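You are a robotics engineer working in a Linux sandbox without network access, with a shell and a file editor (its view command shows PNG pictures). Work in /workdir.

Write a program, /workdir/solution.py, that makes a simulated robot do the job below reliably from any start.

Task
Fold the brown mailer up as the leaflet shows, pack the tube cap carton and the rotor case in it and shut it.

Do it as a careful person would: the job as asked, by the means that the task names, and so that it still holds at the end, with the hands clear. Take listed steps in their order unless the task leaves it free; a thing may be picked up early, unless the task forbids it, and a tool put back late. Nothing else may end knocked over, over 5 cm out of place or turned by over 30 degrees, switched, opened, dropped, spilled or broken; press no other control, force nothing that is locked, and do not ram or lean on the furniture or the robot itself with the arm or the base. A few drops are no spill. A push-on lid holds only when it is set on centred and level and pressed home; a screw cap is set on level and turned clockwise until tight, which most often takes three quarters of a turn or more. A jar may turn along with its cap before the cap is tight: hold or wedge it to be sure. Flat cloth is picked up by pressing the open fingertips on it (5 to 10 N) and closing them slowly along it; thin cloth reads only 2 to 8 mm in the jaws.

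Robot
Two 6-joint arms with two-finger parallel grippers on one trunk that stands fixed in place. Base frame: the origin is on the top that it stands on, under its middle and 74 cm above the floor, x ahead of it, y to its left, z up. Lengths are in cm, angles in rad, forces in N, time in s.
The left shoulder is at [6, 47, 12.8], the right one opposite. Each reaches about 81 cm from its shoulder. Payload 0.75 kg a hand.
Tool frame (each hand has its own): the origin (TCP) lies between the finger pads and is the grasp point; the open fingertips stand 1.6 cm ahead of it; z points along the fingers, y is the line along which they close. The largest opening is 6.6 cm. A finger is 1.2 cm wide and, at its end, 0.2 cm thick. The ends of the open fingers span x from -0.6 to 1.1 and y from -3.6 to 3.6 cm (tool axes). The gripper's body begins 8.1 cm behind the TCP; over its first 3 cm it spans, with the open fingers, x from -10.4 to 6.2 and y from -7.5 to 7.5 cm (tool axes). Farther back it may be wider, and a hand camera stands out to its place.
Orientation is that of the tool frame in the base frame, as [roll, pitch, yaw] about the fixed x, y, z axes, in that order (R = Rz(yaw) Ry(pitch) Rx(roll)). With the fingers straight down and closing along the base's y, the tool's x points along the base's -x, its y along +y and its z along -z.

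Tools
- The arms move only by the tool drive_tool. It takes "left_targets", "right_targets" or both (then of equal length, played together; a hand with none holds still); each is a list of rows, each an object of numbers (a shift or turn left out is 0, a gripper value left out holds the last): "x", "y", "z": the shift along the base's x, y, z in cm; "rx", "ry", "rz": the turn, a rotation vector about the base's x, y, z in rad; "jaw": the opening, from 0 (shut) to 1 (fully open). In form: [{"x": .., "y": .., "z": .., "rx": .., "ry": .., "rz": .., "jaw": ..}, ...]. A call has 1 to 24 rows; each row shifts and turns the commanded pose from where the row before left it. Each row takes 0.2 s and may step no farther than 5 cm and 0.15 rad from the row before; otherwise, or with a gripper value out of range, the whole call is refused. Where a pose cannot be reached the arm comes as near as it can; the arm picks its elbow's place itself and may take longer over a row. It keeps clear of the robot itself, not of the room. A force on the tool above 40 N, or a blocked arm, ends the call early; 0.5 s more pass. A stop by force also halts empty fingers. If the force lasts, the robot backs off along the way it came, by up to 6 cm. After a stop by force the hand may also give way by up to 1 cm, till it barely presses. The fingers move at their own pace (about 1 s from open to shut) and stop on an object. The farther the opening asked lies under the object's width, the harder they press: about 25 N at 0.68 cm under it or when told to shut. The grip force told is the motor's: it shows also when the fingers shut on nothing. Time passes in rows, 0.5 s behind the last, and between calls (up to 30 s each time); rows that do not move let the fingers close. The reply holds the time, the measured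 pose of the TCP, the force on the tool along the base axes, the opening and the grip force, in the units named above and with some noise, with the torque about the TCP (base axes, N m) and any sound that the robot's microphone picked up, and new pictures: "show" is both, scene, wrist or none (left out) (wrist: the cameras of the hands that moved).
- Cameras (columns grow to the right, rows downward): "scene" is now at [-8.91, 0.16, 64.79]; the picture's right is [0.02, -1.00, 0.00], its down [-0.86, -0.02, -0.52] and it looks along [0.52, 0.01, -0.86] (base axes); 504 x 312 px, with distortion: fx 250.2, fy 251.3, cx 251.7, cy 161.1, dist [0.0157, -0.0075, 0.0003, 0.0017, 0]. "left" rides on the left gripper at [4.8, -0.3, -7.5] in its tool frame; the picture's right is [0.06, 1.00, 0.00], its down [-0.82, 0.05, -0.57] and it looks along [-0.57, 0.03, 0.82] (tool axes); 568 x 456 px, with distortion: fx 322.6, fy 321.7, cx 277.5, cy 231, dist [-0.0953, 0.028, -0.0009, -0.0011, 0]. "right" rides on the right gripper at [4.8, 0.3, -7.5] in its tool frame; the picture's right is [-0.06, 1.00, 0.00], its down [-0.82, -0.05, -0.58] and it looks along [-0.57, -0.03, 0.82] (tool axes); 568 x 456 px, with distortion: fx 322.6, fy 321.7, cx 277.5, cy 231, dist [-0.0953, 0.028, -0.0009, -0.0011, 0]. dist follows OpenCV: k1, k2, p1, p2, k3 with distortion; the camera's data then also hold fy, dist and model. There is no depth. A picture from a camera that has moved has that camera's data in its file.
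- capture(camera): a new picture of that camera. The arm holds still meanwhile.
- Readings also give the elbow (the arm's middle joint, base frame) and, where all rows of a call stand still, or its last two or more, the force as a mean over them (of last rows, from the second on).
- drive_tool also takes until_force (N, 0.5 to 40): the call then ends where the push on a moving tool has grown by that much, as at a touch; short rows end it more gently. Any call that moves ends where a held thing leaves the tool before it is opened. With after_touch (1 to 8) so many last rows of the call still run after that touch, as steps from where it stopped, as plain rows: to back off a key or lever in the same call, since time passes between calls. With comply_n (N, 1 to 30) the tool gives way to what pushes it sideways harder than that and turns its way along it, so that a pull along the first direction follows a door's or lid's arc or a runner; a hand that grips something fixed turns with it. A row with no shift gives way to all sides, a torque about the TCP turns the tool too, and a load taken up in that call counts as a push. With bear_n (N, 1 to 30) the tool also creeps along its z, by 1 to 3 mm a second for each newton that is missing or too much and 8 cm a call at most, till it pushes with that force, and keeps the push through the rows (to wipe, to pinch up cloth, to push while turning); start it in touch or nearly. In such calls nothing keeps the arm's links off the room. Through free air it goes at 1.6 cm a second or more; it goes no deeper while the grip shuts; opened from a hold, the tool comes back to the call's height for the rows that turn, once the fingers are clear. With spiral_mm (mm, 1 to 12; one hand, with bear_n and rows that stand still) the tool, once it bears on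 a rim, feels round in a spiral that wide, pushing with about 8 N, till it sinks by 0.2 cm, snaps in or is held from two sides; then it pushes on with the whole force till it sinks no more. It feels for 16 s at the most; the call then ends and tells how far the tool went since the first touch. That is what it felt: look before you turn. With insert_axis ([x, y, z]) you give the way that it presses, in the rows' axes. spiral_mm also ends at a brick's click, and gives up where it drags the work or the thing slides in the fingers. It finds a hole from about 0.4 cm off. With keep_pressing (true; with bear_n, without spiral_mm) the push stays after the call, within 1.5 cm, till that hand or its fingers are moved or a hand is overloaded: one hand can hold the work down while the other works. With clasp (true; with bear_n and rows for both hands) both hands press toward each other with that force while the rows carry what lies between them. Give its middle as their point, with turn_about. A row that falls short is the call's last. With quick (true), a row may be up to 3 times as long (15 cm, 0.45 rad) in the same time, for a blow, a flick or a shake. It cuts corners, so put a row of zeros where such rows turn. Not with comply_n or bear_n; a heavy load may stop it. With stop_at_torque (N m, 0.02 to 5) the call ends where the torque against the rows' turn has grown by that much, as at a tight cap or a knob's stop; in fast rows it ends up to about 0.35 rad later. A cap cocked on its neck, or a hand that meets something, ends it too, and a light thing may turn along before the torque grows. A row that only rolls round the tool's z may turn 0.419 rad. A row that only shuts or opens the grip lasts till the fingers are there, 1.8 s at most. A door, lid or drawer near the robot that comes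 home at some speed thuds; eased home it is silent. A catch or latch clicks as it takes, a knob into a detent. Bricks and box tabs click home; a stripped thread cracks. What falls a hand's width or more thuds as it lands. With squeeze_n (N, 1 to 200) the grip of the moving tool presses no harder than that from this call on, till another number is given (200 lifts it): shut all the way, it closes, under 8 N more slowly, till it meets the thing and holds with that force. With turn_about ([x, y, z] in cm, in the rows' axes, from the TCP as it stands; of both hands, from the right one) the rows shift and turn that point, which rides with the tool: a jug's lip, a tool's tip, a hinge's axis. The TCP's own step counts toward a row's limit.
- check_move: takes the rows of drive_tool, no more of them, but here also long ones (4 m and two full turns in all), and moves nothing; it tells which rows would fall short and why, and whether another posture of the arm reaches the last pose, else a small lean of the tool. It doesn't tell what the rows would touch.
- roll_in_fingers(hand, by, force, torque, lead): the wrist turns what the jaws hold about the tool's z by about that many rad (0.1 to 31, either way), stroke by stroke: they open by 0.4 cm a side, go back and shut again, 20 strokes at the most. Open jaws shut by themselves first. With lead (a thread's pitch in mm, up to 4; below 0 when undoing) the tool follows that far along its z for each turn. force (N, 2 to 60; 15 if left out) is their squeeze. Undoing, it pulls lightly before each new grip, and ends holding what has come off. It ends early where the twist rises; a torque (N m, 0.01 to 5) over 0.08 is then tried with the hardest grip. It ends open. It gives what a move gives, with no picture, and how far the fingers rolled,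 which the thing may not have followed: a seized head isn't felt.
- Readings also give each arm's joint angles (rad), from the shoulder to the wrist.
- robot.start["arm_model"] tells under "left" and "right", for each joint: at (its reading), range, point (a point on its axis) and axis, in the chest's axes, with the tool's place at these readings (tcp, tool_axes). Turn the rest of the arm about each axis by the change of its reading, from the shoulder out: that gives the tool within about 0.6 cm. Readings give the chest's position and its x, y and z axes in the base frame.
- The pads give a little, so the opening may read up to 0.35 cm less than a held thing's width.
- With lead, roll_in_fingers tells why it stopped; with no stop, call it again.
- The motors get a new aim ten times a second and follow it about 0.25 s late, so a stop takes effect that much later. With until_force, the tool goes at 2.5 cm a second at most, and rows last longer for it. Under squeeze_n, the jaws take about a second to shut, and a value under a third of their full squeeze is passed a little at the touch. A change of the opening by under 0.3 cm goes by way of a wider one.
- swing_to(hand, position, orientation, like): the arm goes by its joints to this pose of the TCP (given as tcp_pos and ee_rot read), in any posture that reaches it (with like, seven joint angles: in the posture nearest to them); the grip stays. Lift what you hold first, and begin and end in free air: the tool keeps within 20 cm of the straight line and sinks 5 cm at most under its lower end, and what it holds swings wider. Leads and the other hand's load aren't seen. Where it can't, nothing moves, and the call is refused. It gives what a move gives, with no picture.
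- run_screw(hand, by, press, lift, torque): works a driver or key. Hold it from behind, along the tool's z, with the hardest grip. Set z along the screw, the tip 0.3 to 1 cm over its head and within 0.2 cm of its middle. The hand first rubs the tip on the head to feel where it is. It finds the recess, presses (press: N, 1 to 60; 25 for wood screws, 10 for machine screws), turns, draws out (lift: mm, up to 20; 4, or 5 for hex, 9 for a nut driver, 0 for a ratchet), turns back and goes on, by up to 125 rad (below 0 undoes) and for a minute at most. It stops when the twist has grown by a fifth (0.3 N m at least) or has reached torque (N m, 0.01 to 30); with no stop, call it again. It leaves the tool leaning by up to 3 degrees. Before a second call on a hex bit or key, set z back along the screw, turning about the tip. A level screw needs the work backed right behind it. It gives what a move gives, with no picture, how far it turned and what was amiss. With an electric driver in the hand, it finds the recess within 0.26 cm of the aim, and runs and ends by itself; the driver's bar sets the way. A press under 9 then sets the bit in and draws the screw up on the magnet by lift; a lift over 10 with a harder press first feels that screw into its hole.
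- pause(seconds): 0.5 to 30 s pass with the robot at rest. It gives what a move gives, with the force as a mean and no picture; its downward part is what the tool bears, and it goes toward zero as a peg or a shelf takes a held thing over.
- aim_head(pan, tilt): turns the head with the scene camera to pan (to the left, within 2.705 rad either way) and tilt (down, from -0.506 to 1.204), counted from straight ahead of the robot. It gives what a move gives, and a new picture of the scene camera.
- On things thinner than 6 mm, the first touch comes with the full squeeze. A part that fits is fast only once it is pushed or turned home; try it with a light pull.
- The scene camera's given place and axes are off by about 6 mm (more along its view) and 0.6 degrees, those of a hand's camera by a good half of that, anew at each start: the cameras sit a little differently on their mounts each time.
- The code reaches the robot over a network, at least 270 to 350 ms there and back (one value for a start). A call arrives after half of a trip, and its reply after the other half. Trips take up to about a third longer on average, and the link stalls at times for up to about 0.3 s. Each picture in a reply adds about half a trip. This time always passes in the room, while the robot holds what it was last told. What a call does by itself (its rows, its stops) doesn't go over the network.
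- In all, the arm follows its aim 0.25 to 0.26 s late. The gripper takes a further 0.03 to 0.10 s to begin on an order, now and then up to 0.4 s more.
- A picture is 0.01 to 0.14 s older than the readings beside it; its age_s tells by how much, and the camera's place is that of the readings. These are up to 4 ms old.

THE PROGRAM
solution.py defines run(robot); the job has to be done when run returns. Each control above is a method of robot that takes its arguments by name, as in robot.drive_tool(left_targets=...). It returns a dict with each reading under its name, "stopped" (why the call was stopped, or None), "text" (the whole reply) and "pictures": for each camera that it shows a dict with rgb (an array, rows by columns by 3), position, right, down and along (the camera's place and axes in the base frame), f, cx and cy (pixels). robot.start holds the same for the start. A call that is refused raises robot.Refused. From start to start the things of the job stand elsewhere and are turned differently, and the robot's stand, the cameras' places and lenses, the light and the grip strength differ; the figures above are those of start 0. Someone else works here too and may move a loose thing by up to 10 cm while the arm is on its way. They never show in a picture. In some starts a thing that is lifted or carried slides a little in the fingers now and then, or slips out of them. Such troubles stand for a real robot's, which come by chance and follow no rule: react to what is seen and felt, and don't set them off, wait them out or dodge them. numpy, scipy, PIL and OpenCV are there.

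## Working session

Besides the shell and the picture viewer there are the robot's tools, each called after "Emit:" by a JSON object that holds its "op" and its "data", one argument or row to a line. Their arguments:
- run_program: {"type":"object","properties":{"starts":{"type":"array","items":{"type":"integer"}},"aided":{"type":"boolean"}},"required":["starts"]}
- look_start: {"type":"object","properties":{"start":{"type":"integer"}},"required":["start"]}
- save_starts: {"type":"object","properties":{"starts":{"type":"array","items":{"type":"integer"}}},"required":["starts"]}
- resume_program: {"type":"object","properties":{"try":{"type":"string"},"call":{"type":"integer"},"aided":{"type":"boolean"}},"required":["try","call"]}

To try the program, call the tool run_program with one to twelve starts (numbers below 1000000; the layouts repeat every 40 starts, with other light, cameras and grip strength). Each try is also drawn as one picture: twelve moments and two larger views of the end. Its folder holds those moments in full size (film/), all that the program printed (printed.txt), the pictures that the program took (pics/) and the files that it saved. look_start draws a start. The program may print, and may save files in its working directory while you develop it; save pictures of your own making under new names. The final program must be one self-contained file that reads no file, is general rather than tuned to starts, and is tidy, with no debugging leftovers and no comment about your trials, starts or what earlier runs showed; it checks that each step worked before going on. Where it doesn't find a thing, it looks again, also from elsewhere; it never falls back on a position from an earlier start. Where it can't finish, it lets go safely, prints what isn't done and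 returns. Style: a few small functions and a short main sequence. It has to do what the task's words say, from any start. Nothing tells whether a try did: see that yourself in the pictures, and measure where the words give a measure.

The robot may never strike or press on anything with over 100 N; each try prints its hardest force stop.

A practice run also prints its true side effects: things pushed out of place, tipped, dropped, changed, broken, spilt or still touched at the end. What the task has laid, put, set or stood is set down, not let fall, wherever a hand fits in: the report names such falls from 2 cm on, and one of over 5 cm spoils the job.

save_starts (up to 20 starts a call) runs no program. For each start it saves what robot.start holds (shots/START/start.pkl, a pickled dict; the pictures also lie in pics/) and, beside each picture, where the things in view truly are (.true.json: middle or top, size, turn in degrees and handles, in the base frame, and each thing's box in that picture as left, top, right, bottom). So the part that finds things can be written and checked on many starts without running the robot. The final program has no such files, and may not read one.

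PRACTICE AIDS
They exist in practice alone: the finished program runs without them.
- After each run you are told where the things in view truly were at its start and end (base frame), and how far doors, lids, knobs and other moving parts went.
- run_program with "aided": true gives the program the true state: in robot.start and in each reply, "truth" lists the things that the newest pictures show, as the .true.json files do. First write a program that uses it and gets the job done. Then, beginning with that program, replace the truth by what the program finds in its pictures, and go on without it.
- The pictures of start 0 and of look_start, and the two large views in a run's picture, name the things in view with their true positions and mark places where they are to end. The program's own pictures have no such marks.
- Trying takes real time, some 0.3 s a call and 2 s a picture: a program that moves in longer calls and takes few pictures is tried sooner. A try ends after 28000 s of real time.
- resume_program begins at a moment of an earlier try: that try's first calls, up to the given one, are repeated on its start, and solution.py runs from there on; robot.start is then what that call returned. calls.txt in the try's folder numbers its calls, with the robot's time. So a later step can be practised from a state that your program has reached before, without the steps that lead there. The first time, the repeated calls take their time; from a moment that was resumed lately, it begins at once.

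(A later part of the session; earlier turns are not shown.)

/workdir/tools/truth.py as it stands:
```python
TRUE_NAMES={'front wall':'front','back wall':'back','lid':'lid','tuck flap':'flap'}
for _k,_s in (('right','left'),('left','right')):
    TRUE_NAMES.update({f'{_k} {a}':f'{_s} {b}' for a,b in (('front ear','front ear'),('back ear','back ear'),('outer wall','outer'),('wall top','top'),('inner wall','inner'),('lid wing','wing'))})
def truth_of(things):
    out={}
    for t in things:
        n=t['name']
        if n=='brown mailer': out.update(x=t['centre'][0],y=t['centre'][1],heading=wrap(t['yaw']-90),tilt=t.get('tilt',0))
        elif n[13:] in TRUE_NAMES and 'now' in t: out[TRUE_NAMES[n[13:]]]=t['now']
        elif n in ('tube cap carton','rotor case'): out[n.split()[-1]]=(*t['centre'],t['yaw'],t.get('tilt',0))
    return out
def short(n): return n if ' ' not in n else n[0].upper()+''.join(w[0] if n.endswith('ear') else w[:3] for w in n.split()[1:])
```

```bash
cd /workdir && cat src/5_skills.py src/6_steps.py
```

```text
# ---------------------------------------------------------------- handling the card

CARD_FRICTION = 0.7
ARM_STIFFNESS = 3.5  # N per cm, sideways


def hold(job, hand, spot, axes, jaw, force=12):
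    """Press the mailer down with the fingertips."""
    spot = np.array(spot, float)
    job.approach(hand, Goal(spot + 7 * Z, axes, jaw), TIP - 0.6 * np.sign(axes[2, 0]) * U)
    job.move(hand, Goal(spot + 1.2 * Z), Goal(spot, force=-4 * Z, stride=0.4), Goal(force=-force * Z))
    if abs(job.lag(hand)[2]) > 0.55:
        raise Trouble(f'the {hand} hand did not come down on the card')


def release(job, hand, jaw=None, distance=5, then=5 * Z):
    """Let go where the hand has got to, and draw it back along its fingers."""
    point, axes = job.pose(hand, measured=True)
    back = point - distance * axes[:, 2]
    job.move(hand, Goal(point, axes), Goal(jaw=jaw), Goal(back), Goal(back + then, stride=3), wait=0,
             squeeze_n=FULL_SQUEEZE)


def drag(job, hands, x, heading=0):
    """Slide the mailer to the robot's centre line with the hands that hold it."""
    box, there = job.box, Mailer()
    there.set(x=x, heading=heading)
    points, axes = zip(*map(job.pose, hands))
    forces = np.array([job.arms[hand].force for hand in hands])

    def slide(target, pulls):
        start, plans = np.array([box['x'], box['y'], box['heading']]), {hand: [] for hand in hands}
        for place in np.linspace(start, target, 3 + int(norm((target - start) * [1, 1, 0.25])))[1:]:
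            box.set(**dict(zip(('x', 'y', 'heading'), place)))
            for hand, *pose, force in zip(hands, points, axes, forces + pulls):
                arm = job.arms[hand]
                plans[hand].append((job.joints(hand, *pose, np.sign(arm.q[4])), force, arm.jaw))
        job.play(plans)
        return np.array([box.axes @ job.lag(hand) for hand in hands]) * [1, 1, 0]

    target, ways = np.array([x, 0, heading]), there.to_base(points) - box.to_base(points)
    pulls = CARD_FRICTION * (-forces[:, 2:]).clip(0) * ways / norm(ways, axis=1, keepdims=True).clip(1)
    lags = slide(target, pulls)
    if abs(lags).max() > 0.6:
        lags = slide(target, pulls - ARM_STIFFNESS * lags)
    slide(target + lags.mean(0), 0)


def crease(job, hand, edge, outward, flip, squeeze=12, tilt=45, jaw=OPEN):
    """Start a fold: one fingertip holds the card down while the other one lifts its edge."""
    axis, press = np.cross(outward, Z), -(squeeze + 1.5) * Z
    upright = tool(-Z, -flip * outward)
    spot = edge - (jaw - 0.3) * outward + 0.3 * Z
    job.approach(hand, Goal(spot + 5 * Z, turn(axis, -13 / jaw) @ upright, jaw), TIP + flip * jaw / 2 * V)
    job.move(hand, Goal(spot + Z), Goal(spot, force=-6 * Z, stride=0.4), Goal(force=press))
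    job.grip(hand, jaw - 1.8, jaw + 0.2, press, squeeze)
    job.arms[hand].tip = TIP + flip * job.width(hand) / 2 * V
    spot = job.pose(hand)[0] + job.lag(hand) * [1, 1, 0]
    job.move(hand, *[Goal(spot, turn(axis, angle) @ upright, force=press) for angle in np.linspace(0, tilt, 14)])
    job.move(hand, Goal(jaw=min(OPEN, job.width(hand) + 0.5), force=press), Goal(spot + 0.3 * Z),
             Goal(spot + 2 * Z - 1.5 * job.pose(hand)[1][:, 2]), Goal(spot + 8 * Z, turn(axis, 20) @ upright),
             wait=0, squeeze_n=FULL_SQUEEZE)


def scoop(job, hand, panel, hinge, length, angle, flip, slant=0, wrist=1):
    """Get one finger under a barely raised panel, with the hand at `angle`, and pinch it up to that angle."""
    axes = hinge.hand(angle, flip, slant)

    def entry(back):
        under_edge = hinge.at(job.box[panel], length, -HALF_CARD) - 0.45 * hinge.normal(angle)
        depth = min(2.3, (under_edge[2] - 0.15 - 0.2 * cos(angle)) / sin(angle) - 0.6 * abs(sin(slant)))
        jaw = depth * tan(angle - job.box[panel]) + 1.5
        point = under_edge - depth * hinge.along(angle) + jaw / 2 * hinge.normal(angle)
        return Goal(point - back * axes[:, 2], axes, jaw), depth / cos(angle - job.box[panel])

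    def squeezed(fold):
        gap = depth * sin(angle - fold)
        point = hinge.at(fold, length - depth) - gap / 2 * hinge.normal(angle)
        return Goal(point, jaw=gap + 0.3, force=-2 * Z * (fold > job.box[panel]), stride=1)

    job.approach(hand, entry(4)[0], wrist=wrist, folds=[panel])
    inside, depth = entry(0)
    job.move(hand, entry(3)[0], inside._replace(stride=1))
    job.move(hand, *map(squeezed, np.linspace(job.box[panel], angle, 6)), wait=0)
    job.box.state[panel] = angle
    job.grip(hand, force=-2 * Z)


def pinch(job, hand, panel, spot, fingers, flip, jaw=3.2, distance=7, wrist=1):
    """Take a raised panel between the jaws; `spot` and `fingers` are given on the flat blank."""
    def at(back):
        axes = job.box.place(panel)[0] @ tool(fingers, flip * Z)
        return Goal(job.box.on(panel, *spot) - back * axes[:, 2], axes, jaw)

    job.approach(hand, at(distance), wrist=wrist, folds=lineage(panel))
    job.move(hand, at(distance - 1), at(0), wait=0)
    job.grip(hand)


def carry(job, hand, panel, stages, forces=0 * Z):
    """Move the hand that grips a panel so that its innermost folds pass through these stages."""
    box, stages = job.box, np.reshape(stages, (len(stages), -1))
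    folds = lineage(panel)[-stages.shape[1]:]
    (point, axes), (rotation, shift) = job.pose(hand), box.place(panel)
    point, axes = (point - shift) @ rotation, rotation.T @ axes
    last, goals = np.r_[[box[fold] for fold in folds], job.arms[hand].force @ box.axes], []
    for stage in np.hstack([stages, np.broadcast_to(forces, (len(stages), 3))]):
        for between in np.linspace(last, stage, 2 + int(abs(stage - last)[:-3].max() / 6.2))[1:]:
            box.state.update(zip(folds, between))
            rotation, shift = box.place(panel)
            goals.append(Goal(rotation @ point + shift, rotation @ axes, force=between[-3:]))
        last = stage
    job.move(hand, *goals)
    if job.width(hand) < 0.1:
        raise Trouble(f'the {panel} slipped out of the {hand} hand')


def hold_side(job, hand):
    """Hold the mailer by this hand's side: on the flat wall, or on top of the finished one."""
    s = SIDE[hand]
    if job.box[f'{hand} outer'] > 80:
        hold(job, hand, [0, 7.9 * s, 6.2], lean(0, 35 * s, s * U), 6)
    else:
        hold(job, hand, [0, 11.5 * s, 0.3], lean(0, 30 * s, s * U), OPEN)


def hold_front(job, hand):
    s = SIDE[hand]
    pinch(job, hand, 'front', (9, 2.8 * s), [-cos(35), -s * sin(35), 0], -s, jaw=3)
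    carry(job, hand, 'front', [91], -8 * Z)


# ---------------------------------------------------------------- the steps

FLAT_X, LIFTING_X, UPRIGHT_X = 22, 31.8, 25.5  # the mailer's middle before, while and after its lid is lifted
LOOKOUT = (29, 21, 19, 0, 30, 0)
CALIBRATION_POSES = [LOOKOUT, (25, 16, 16, -29, 35, 117), (18, 21, 12, -24, 29, 83), (15, 17, 12, 39, -9, 7),
                     (18, 18, 10, 22, 46, -124), (15, 15, 10, -27, 20, -88), (25, 22, 10, 19, 38, 134)]


def calibrate(job):
    """Find the mailer, and from its outline the true poses of the cameras and the hands."""
    job.call('aim_head', pan=0, tilt=1.15)
    for _ in range(3):
        if job.sight.calibrate(job.look_from(*pose) for pose in CALIBRATION_POSES):
            break
    else:
        raise Trouble('the flat mailer was not found')
    for hand, arm in job.arms.items():
        arm.offsets = job.sight.errors[CAMERA_SLOTS[hand]][:6]
        arm.q = arm.q + arm.offsets
    job.survey()


def square_up(job):
    """Drag the mailer to where the work on it is within reach, in strokes if it has far to turn."""
    box = job.box
    x = UPRIGHT_X if box['back'] > 45 else LIFTING_X - 1 if box['front'] > 61 else FLAT_X
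    for _ in range(6):
        heading = box.state['heading'] = wrap(box['heading'])
        half_raised = any(20 < box[f'{side} outer'] < 80 for side in SIDE)
        if half_raised or (abs(heading) < 6 and norm(box.centre - x * U) < 1.6):
            return
        stroke, yaw = np.clip(heading, -64, 64), np.clip(heading, -32, 32) - heading
        for hand, s in SIDE.items():
            if box[f'{hand} outer'] > 80:
                hold_side(job, hand)
            else:
                spot = [0, (10 if yaw else 11.5) * s, 0.3]
                hold(job, hand, turn(Z, yaw) @ spot, turn(Z, yaw) @ lean(20, 20 * s, s * U), 0, force=8)
        drag(job, list(SIDE), x if stroke == heading else min(box['x'], 14), heading - stroke)
        for hand in SIDE:
            release(job, hand)
        job.survey()
    raise Trouble('the mailer does not come to its place')


def crease_inner_wall(job, hand):
    s = SIDE[hand]
    crease(job, hand, np.array([2.5, 20.5 * s, 0]), s * V, -s)
    job.box.set(hand, inner=20)


def crease_front_wall(job, hand):
    crease(job, hand, np.array([11, -3, 0]), U, 1, squeeze=18, tilt=48)
    job.box.set(front=19)


def fold_front_wall(job, hand):
    """Card springs back, so each fold is taken well past upright, and more than once."""
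    scoop(job, hand, 'front', Hinge([5.16, -3, HALF_CARD], U), 5.84, 50, 1, slant=20)
    carry(job, hand, 'front', [135, 80, 135, 80, 135, 78], -6 * Z)
    release(job, hand, 3)


def crease_wing(job, hand):
    crease(job, hand, np.array([-16.8, 12.1, 0]), V, -1, squeeze=11, tilt=42, jaw=5.6)
    job.box.set(hand, wing=18)


def fold_back_wall(job, hand):
    """Lift the lid by its wing, which brings the back wall up, and bend the lid back out of the way."""
    holder, wall = OTHER[hand], PANELS['back'][1]
    hold(job, holder, [-2, 0, 0.3], lean(22, 0, V), OPEN)
    drag(job, [holder], LIFTING_X)
    scoop(job, hand, 'left wing', Hinge([-16.5, 7.2, HALF_CARD], V), 4.9, 43, 1, slant=-5, wrist=-1)
    carry(job, hand, 'left wing', [(25, 0, 22), (55, 0, 8)], [3 * wall.normal(25), 3 * wall.normal(55)])
    drag(job, [holder, hand], UPRIGHT_X + 1.5)
    carry(job, hand, 'left wing', [(80, 0, 0), (86, 0, 0)], [3 * U, 3 * U - 7 * Z])
    release(job, holder, distance=7, then=2 * U - 5 * V + 3 * Z)
    job.play({holder: job.to_post(holder, *LOOKOUT)}, 0)
    carry(job, hand, 'left wing', [(128, 0, 0), (135, -45, 0), (156, -68, 0), (82, -30, 0)],
          [2 * U - 8 * Z, -12 * Z, -10 * Z, -3 * Z])
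    release(job, hand, 3, 4.5, then=5 * U + 4 * Z)


def fold_ears(job, hand):
    s = SIDE[hand]
    hold_side(job, OTHER[hand])
    for wall, way, slant in (('back', -1, 31), ('front', 1, 12)):
        ear = f'{hand} {wall} ear'
        if job.box[ear] < 65:
            pinch(job, hand, ear, (8.2 * way, 10.8 * s), [-way * cos(slant), -s * sin(slant), 0], -s * way)
            carry(job, hand, ear, [146, 82, 146, 82, 146, 86])
            release(job, hand, 2.5, then=5 * Z + 5 * s * V)
    release(job, OTHER[hand])


def raise_side(job, hand):
    """Stand the side wall up, then grip it lower down to break the stiff crease along its top."""
    s, inner = SIDE[hand], f'{hand} inner'
    wall = Hinge([1, 8.33 * s, HALF_CARD], s * V)
    hold_side(job, OTHER[hand])
    if job.box[f'{hand} outer'] < 30:
        scoop(job, hand, inner, Hinge([2, 14.92 * s, HALF_CARD], s * V), 5.58, 50, -s)
        carry(job, hand, inner, [(45, 0, 30), (90, 0, 20), (46, 0, 20)], [2 * wall.normal(45), -2 * s * V, 0 * Z])
        release(job, hand, 4.6, 4, then=0 * Z)
    else:
        job.approach(hand, Goal(wall.at(job.box[f'{hand} outer'], 15, 1.1), wall.hand(job.box[f'{hand} outer'], -s), 4.6))
    angle = job.box[f'{hand} outer']
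    job.move(hand, Goal(wall.at(angle, 13, 1.1), wall.hand(angle, -s)), Goal(wall.at(angle, 6.14, 1.1), stride=1))
    job.move(hand, Goal(wall.at(angle, 6.14, 0.6), jaw=2.5, stride=0.2),
             Goal(wall.at(angle, 6.14), jaw=0.3, stride=0.2), wait=0)
    job.grip(hand, most=1.0)
    job.box.set(hand, top=0, inner=0)
    carry(job, hand, inner, [(29, 52, 0), (12, 105, 0), (45, 53, 0)], [-wall.normal(29), -2 * wall.normal(12), 0 * Z])
    release(job, hand, 4.6, 7, then=2 * Z)
    job.box.set(hand, top=40, inner=17)
    release(job, OTHER[hand])


def ear_grip(box, side):
    """The goal that sets two fingertips on the sloping top edges of this side's ears."""
    s = SIDE[side]
    front, back = box.on(f'{side} front ear', 9.64, 12 * s), box.on(f'{side} back ear', -9.64, 12 * s)
    return Goal((front + back) / 2, lean(0, 15 * s, s * U), min(OPEN, front[0] - back[0] - 0.2))


def draw_walls_up(job, hand):
    """Pull the two ears under this hand together, which stands the front and back walls upright."""
    goals = []
    for front, back, force in np.linspace((job.box['front'], job.box['back'], 5), (92, 90, 10), 9):
        job.box.set(front=front, back=back)
        goals.append(ear_grip(job.box, hand)._replace(force=-force * Z))
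    job.move(hand, *goals)


def straddle(box, side, outer, top, inner, radius, tilt, play):
    """The goal with one fingertip on the inner wall and the other one outside the outer wall."""
    s = SIDE[side]
    box.set(side, outer=outer, top=top, inner=inner)
    wall, axes = PANELS[f'{side} outer'][1], lean(0, tilt * s, V)
    point, across = box.on(f'{side} inner', 0, s * (14.92 + radius), -HALF_CARD), s * axes[:, 1]
    jaw = OPEN
    if outer > 60:
        jaw = min(jaw, (wall.at(outer, 0, -HALF_CARD) - point) @ wall.normal(outer) / (across @ wall.normal(outer)) + play)
    return Goal(point + across * jaw / 2, axes, jaw)


def between(stages, count):
    """Evenly spaced rows from each stage to the next."""
    return [row for start, end in zip(stages, stages[1:]) for row in np.linspace(start, end, count + 1)[1:]]


def roll_side(job, hand):
    """Roll the inner wall over the ears and press its tab into the slot."""
    box, s, holder = job.box, SIDE[hand], OTHER[hand]
    braced = box[f'{holder} outer'] < 80
    if braced:
        grip = ear_grip(box, holder)
        job.approach(holder, grip._replace(point=grip.point + 5 * Z), folds=['front', 'back'])
        grip = ear_grip(box, holder)
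        job.move(holder, grip._replace(point=grip.point + 0.8 * Z), grip._replace(force=-4 * Z, stride=0.3))
    else:
        hold_side(job, holder)
    stages = [(box[f'{hand} outer'], box[f'{hand} top'], box[f'{hand} inner'], 4, 28, 2), (80, 62, 24, 4, 28, 1),
              (88, 66, 26, 4, 28, 0), (91, 80, 30, 4, 25, 0), (91, 85, 55, 4, 20, 0), (91, 85, 72, 4.2, 10, 0),
              (91, 80, 92, 4.6, 0, 0)]
    first = straddle(box, hand, *stages[0])
    job.approach(hand, first._replace(point=first.point + 2 * s * V + 4 * Z))
    job.move(hand, Goal(first.point + 1.2 * s * V), *[straddle(box, hand, *row) for row in between(stages[:3], 6)])
    if braced:
        draw_walls_up(job, holder)
    job.move(hand, *[straddle(box, hand, *row) for row in between(stages[2:], 6)])
    box.set(hand, outer=90, top=90, inner=90)
    latch(job, hand)
    release(job, holder, distance=7)


def latch(job, hand):
    """Squeeze the double wall, rock it and press on its top, till its tab clicks home."""
    s = SIDE[hand]
    foot, ridge = np.array([0, 8 * s, 1.5]), np.array([0, 7.9 * s, 6.2])
    for goal in (Goal(foot, lean(0, 0, V), 0, -3 * Z, 1), Goal(axes=lean(0, -8 * s, V), force=-8 * Z),
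                 Goal(axes=lean(0, -16 * s, V), force=-8 * Z)):
        job.move(hand, goal, wait=3)
        if 'click' in job.reply['text']:
            break
    clicked = 'click' in job.reply['text']
    job.move(hand, Goal(foot, lean(0, 0, V), 1.5), Goal(jaw=3), Goal(foot + 7 * Z), wait=0)
    if not clicked:
        job.move(hand, Goal(jaw=0), Goal(ridge + 0.8 * Z), Goal(ridge, force=-4 * Z, stride=0.3),
                 Goal(force=-12 * Z), wait=2)
    release(job, hand, distance=3)


def fold_flap(job, hand):
    hold_front(job, OTHER[hand])
    pinch(job, hand, 'flap', (-24, 5), [sin(15), -cos(15), 0], 1, jaw=5, distance=10, wrist=-1)
    carry(job, hand, 'flap', [128, 66])
    release(job, hand, 2.5, 9, then=3 * V)
    release(job, OTHER[hand], 3)


def fold_wing(job, hand):
    """Turn the wing a little by hand, then push it round and squeeze it flat against the lid."""
    box, s, wing = job.box, SIDE[hand], f'{hand} wing'
    hinge = Hinge([-15.5, 7.2 * s, HALF_CARD], s * V)

    def behind(angle, gap=0.):
        yaw, (rotation, shift) = np.interp(angle, [0, 110], [35, 0]), box.place('lid')
        across = hinge.normal(-yaw)
        point = hinge.at(angle, 3.8, -np.interp(angle, [40, 110], [0.35, 0.15]) - gap)
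        jaw = max(0, point[2] + np.interp(angle, [80, 130], [1, 0]))
        axes = tool(-hinge.along(-yaw) + tan(25) * U, s * across)
        return Goal(rotation @ (point - jaw / 2 * across) + shift, rotation @ axes, jaw)

    hold_front(job, OTHER[hand])
    if box[wing] < 14:
        pinch(job, hand, wing, (-16.8, 10.3 * s), [cos(27), -s * sin(27), 0], s, jaw=4)
        carry(job, hand, wing, [50, 21])
        release(job, hand, 2.5, 6, then=6 * s * V)
    first = behind(box[wing], 1.5)
    job.approach(hand, first._replace(point=first.point - 7 * first.axes[:, 2]), wrist=-1, folds=lineage(wing))
    job.move(hand, behind(box[wing], 1.5), *map(behind, np.linspace(box[wing], 170, 18)))
    job.move(hand, *map(behind, np.linspace(160, 90, 7)), wait=0)
    box.set(hand, wing=95)
    release(job, hand, distance=8, then=3 * s * V)
    release(job, OTHER[hand], 3)


def shut_lid(job, hand):
    """Bring the lid over with one finger behind it, while the other one steers the flap inside the front wall."""
    box, s, holder = job.box, SIDE[hand], OTHER[hand]

    def steer(lid, flap, tilt):
        box.set(lid=lid, flap=flap)
        axes, outside = lean(tilt, 8 * s, U - 0.2 * s * V), -box.place('lid')[0][:, 2]
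        point, across = box.on('flap', -23.98, s, -HALF_CARD), axes[:, 1]
        jaw = np.clip(((point - box.on('lid', -18, 0, -HALF_CARD)) @ outside - 0.1) / (across @ outside), 2.5, 5)
        return Goal(point - jaw / 2 * across, axes, jaw)

    def press(lid, tilt, jaw):
        box.set(lid=lid)
        axes = lean(tilt, 8 * s, U - 0.2 * s * V)
        return Goal(box.on('lid', -17.8, s, -HALF_CARD) + jaw / 2 * axes[:, 1], axes, jaw, -4 * Z)

    hold(job, holder, [0, -8.15 * s, 6.2], lean(0, -48 * s, V), 0, force=15)
    stages = [(box['lid'], box['flap'], -5), (0, 72, 0), (25, 80, 0), (40, 95, 8), (50, 110, 18), (62, 110, 28),
              (72, 113, 30)]
    first = steer(*stages[0])
    job.approach(hand, first._replace(point=first.point - 6 * first.axes[:, 2]))
    job.move(hand, *[steer(*row) for row in [stages[0]] + between(stages, 7)])
    job.move(hand, *[press(*row) for row in between([(72, 30, job.arms[hand].jaw), (92, 8, 5.6)], 8)],
             Goal(force=-10 * Z))
    box.set(lid=90, flap=90)
    release(job, hand)
    release(job, holder)
```

```bash
cd /workdir && cat src/7_packing.py src/8_main.py && cat tools/build.py && ls tools && cat tools/s.sh
```

```text
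# ---------------------------------------------------------------- picking and packing

SEARCH_POSES = [LOOKOUT, (22, 32, 27, 0, -10, 0), (26, 22, 24, 0, 10, 100), (14, 20, 26, 0, -10, 180)]
COLUMNS = np.array([[0, 0], shoulder('left')[:2], shoulder('right')[:2]])
HAND_CORNERS = np.array([[0, 7.5, -11], [0, -7.5, -11], [6.2, 0, -10], [-10.4, 0, -13], [0, 0, -21]])
GRIP_HEIGHT = 0.65
ITEM_SQUEEZE = 15


def find_item(job, name):
    """The item's pose (x, y, z of its foot, heading), looked for from one place after another."""
    found = []
    for pose in SEARCH_POSES:
        found += [spot_item(view, name) for view in job.look_from(*pose)]
        score, place = max(found, key=lambda spotted: spotted[0])
        if score > 0.65:
            break
    if score < 0.45:
        raise Trouble(f'the {name} was not found')
    return place


def item_grip(place, pitch):
    """The fingertips' point and axes, in the base frame, for holding an item at this pose."""
    return place[:3] + GRIP_HEIGHT * Z, turn(Z, place[3]) @ lean(pitch, 0, V)


def room(hand, place, pitch):
    """How far the hand stays from the robot's columns at this grip; 0 where it cannot reach."""
    point, axes = item_grip(place, pitch)
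    if any(inverse(hand, point + rise * Z - axes @ TIP, axes, 1) is None for rise in (0, 9)):
        return 0
    return norm((point + HAND_CORNERS @ axes.T)[:, None, :2] - COLUMNS, axis=2).min()


def pick(job, name, place):
    """Lift the item by its long sides. Returns the hand, the item's pose and the hand's pitch."""
    hand = 'left' if place[1] > 0 else 'right'
    headings = sorted(wrap(place[3] + np.array([0, 180])), key=abs)
    place, pitch = max(((np.r_[place[:3], heading], pitch) for pitch in (15, 30) for heading in headings),
                       key=lambda grip: min(room(hand, *grip), 13))
    point, axes = item_grip(place, pitch)
    job.play({hand: job.route(hand, job.fixed(point + 9 * Z, axes))}, 2, 'wrist')
    score, place = spot_item(job.sight.views(job.reply)[0], name, place)
    if score < 0.45:
        raise Trouble(f'the {name} is not where it was')
    grip = job.fixed(*item_grip(place, pitch))
    job.move(hand, grip._replace(point=grip.point + 3.5 * Z), grip._replace(stride=0.8), wait=0)
    job.grip(hand, SIZES[name][1] - 0.6, SIZES[name][1] + 0.4, squeeze=ITEM_SQUEEZE)
    job.move(hand, Goal(grip.point + 3 * Z, stride=0.8), wait=0)
    return hand, place, pitch


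def put(job, hand, name, place, pitch, over=3):
    """Lower the held item onto this pose from `over` cm above it, and let go once it stands."""
    grip = job.fixed(*item_grip(place, pitch), jaw=0)
    job.move(hand, grip._replace(point=grip.point + over * Z), Goal(grip.point + Z, stride=1.2),
             Goal(grip.point, force=-3 * Z, stride=0.3))
    if job.width(hand) < SIZES[name][1] - 0.8:
        raise Trouble(f'the {name} slipped out of the {hand} hand')
    if job.lag(hand)[2] > 0.9:
        job.move(hand, Goal(grip.point + over * Z))
        return False
    job.move(hand, Goal(job.pose(hand, measured=True)[0]), Goal(jaw=job.width(hand) + 0.8), wait=2)
    job.move(hand, Goal(grip.point + 3 * Z, stride=1), Goal(grip.point + 11 * Z), wait=2, show='wrist',
             squeeze_n=FULL_SQUEEZE)
    return True


def carry_low(job, hand, place, pitch):
    point, axes = item_grip(place, pitch)
    job.play({hand: job.route(hand, job.fixed(point + 3 * Z, axes, jaw=0))}, 0)


def swept(box):
    """Points (x, y) that the blank's edge passes on its way to the station and beyond it."""
    start = np.array([box['x'], box['y'], wrap(box['heading'])])
    turned = [[min(start[0], 14), 0, np.clip(start[2], -64, 64)]] if abs(start[2]) > 64 else []
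    ghost, points = Mailer(), [[LIFTING_X - 16.5, 21, 0]]
    for x, y, heading in between([start, *turned, [FLAT_X, 0, 0], [LIFTING_X, 0, 0]], 8):
        ghost.set(x=x, y=y, heading=heading)
        points += [edge[0][::3] for edge in ghost.edges()]
    return np.vstack(points)[:, :2]


def make_room(job, name):
    """Set the item aside if it lies where the blank or the hands have to pass."""
    place, way = find_item(job, name), swept(job.box)
    if norm(way - place[:2], axis=1).min() > 6.5:
        return
    other = find_item(job, next(other for other in SIZES if other != name))
    spots = grid(np.arange(0., 27), np.sign(place[1]) * np.arange(20., 39))
    gaps = [norm(spots[:, None] - points, axis=2).min(1) - least
            for points, least in ((way, 8.5), (COLUMNS, 18), (other[None, :2], 11))]
    spot = spots[np.argmax(np.min(gaps, axis=0).clip(max=0) - 0.02 * norm(spots - place[:2], axis=1))]
    hand, place, pitch = pick(job, name, place)
    aside = np.r_[spot, 0, 0]
    carry_low(job, hand, aside, pitch)
    put(job, hand, name, aside, pitch)


def pack(job, name):
    """Lay the item lengthwise on the mailer's floor, beside the other one."""
    box = job.box
    hand, origin, pitch = pick(job, name, find_item(job, name))
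    side = -sum(job.packed.values()) or SIDE[hand]
    inside = np.r_[box.to_base([-0.3, side * (5.6 - 0.63 * SIZES[name][1]), 0.3]), box['heading']]
    beside = np.r_[box.to_base([1, 16 * SIDE[hand], 0]), box['heading']]
    carry_low(job, hand, beside, pitch)
    job.move(hand, Goal(box.from_base(beside[:3]) + 8.3 * Z), wait=0)
    if not put(job, hand, name, inside, pitch, over=7.4):
        job.move(hand, Goal(box.from_base(beside[:3]) + 8.3 * Z), wait=0)
        carry_low(job, hand, origin, pitch)
        put(job, hand, name, origin, pitch)
        raise Trouble(f'the {name} did not go down into the mailer')
    if spot_item(job.sight.views(job.reply)[0], name, inside)[0] < 0.3:
        raise Trouble(f'the {name} is not seen in the mailer')
    job.packed[name] = side


# ---------------------------------------------------------------- the job

def side_folds(side, **least):
    return {f'{side} {name.replace("_", " ")}': angle for name, angle in least.items()}


# What to do, with which hand or item, and the least angles at which it must leave the folds.
STEPS = [
    *[(make_room, name, {}) for name in SIZES],
    *[(crease_inner_wall, hand, side_folds(hand, inner=13)) for hand in SIDE],
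    (crease_front_wall, 'right', {'front': 13}),
    (fold_front_wall, 'right', {'front': 62}),
    (crease_wing, 'left', {'left wing': 12}),
    (fold_back_wall, 'left', {'back': 62, 'lid': -60, 'left wing': -20}),
    *[(fold_ears, hand, side_folds(hand, back_ear=65, front_ear=65)) for hand in SIDE],
    *[step for hand in SIDE for step in ((raise_side, hand, side_folds(hand, outer=30, top=22, inner=0)),
                                         (roll_side, hand, side_folds(hand, outer=80, top=70, inner=75)))],
    (fold_flap, 'left', {'flap': 50}),
    *[(fold_wing, hand, side_folds(hand, wing=80)) for hand in SIDE],
    *[(pack, name, {}) for name in SIZES],
    (shut_lid, 'right', {'lid': 80, 'flap': 75}),
]


def let_go(job):
    """Open both hands where they are and draw them back."""
    for hand in SIDE:
        try:
            release(job, hand, min(OPEN, job.width(hand) + 2), 3)
        except Trouble as trouble:
            print(f'The {hand} hand could not draw back: {trouble}.')


def attempt(job, step, subject, least):
    """Do one step and check it by eye; where it goes wrong, let go, look again and repeat it."""
    for _ in range(3):
        before = dict(job.box.state)
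        try:
            if step is not make_room:
                square_up(job)
            step(job, subject)
            job.survey(list(least))
            if all(job.box[fold] >= angle for fold, angle in least.items()):
                return
            print(f'{step.__name__} ({subject}) did not take.')
        except Trouble as trouble:
            print(f'{step.__name__} ({subject}): {trouble}.')
            let_go(job)
            job.box.state.update({fold: before[fold] for fold in FOLDS})
            job.survey(list(least))
    raise Trouble(f'{step.__name__} ({subject}) failed three times')


def run(robot):
    job, remaining = Job(robot), list(STEPS)
    try:
        calibrate(job)
        while remaining:
            attempt(job, *remaining[0])
            remaining.pop(0)
        print('The mailer is folded, packed and shut.')
    except Trouble as trouble:
        let_go(job)
        print(f'Stopped: {trouble}. Not done:', ', '.join(f'{step.__name__} ({what})' for step, what, _ in remaining))
"""build.py final | dev [last=K] [spy=1,2] [from=RUN:STEP]"""
import sys,glob,pickle,base64
src=''.join(open(f).read() for f in sorted(glob.glob('/workdir/src/[0-9]*.py')))
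if sys.argv[1]=='dev':
    o=dict(a.split('=') for a in sys.argv[2:]);first=0;state=None
    if 'from' in o:
        run,k=o['from'].split(':');first=int(k);d=glob.glob(f'/workdir/runs/{run}*')[0];f=open(d+'/state.pkl','rb')
        while True:
            kk,calls,S=pickle.load(f)
            if kk==first: break
        state=base64.b64encode(pickle.dumps(S)).decode();print('resume',d.split('/')[-1],'call',calls)
    src+='\n\n'+open('/workdir/tools/truth.py').read()+f"TROUBLES,FIRST,LAST,SPY,STATE={o.get('troubles',2)},{first},{o.get('last',99)},[{o.get('spy','')}],{state!r}\n"+open('/workdir/tools/dev.py').read()
    if 'extra' in o: src+=open(o['extra']).read()
open('/workdir/solution.py','w').write(src);print(len(src.split('\n')),'lines')
base0.py
base1.py
base2.py
base3.py
base4.py
build.py
cal1.py
calib.py
dev.py
dry.py
ed.py
flat.py
geo.py
handview.py
ident.py
ident2.py
ident3.py
kin.py
l.sh
last.sh
lib.py
mont.py
outline.py
plan.py
s.sh
show.py
st.py
tab.py
truth.py
vis0.py
#!/bin/bash
# s.sh RUNPREFIX [pattern]: summary of steps, checks and troubles
for d in /workdir/runs/$1*; do echo "#### $(basename $d)"; grep -E "${2:-^==|^!|follow|abort}" $d/log.txt | sed -E 's/ from call ([0-9]+) t=([0-9]+) clock .*/ c\1 \2s/; s/ agree / /; s/ clear [0-9]+//; s/^ +//' | cut -c1-${3:-150}; done
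```

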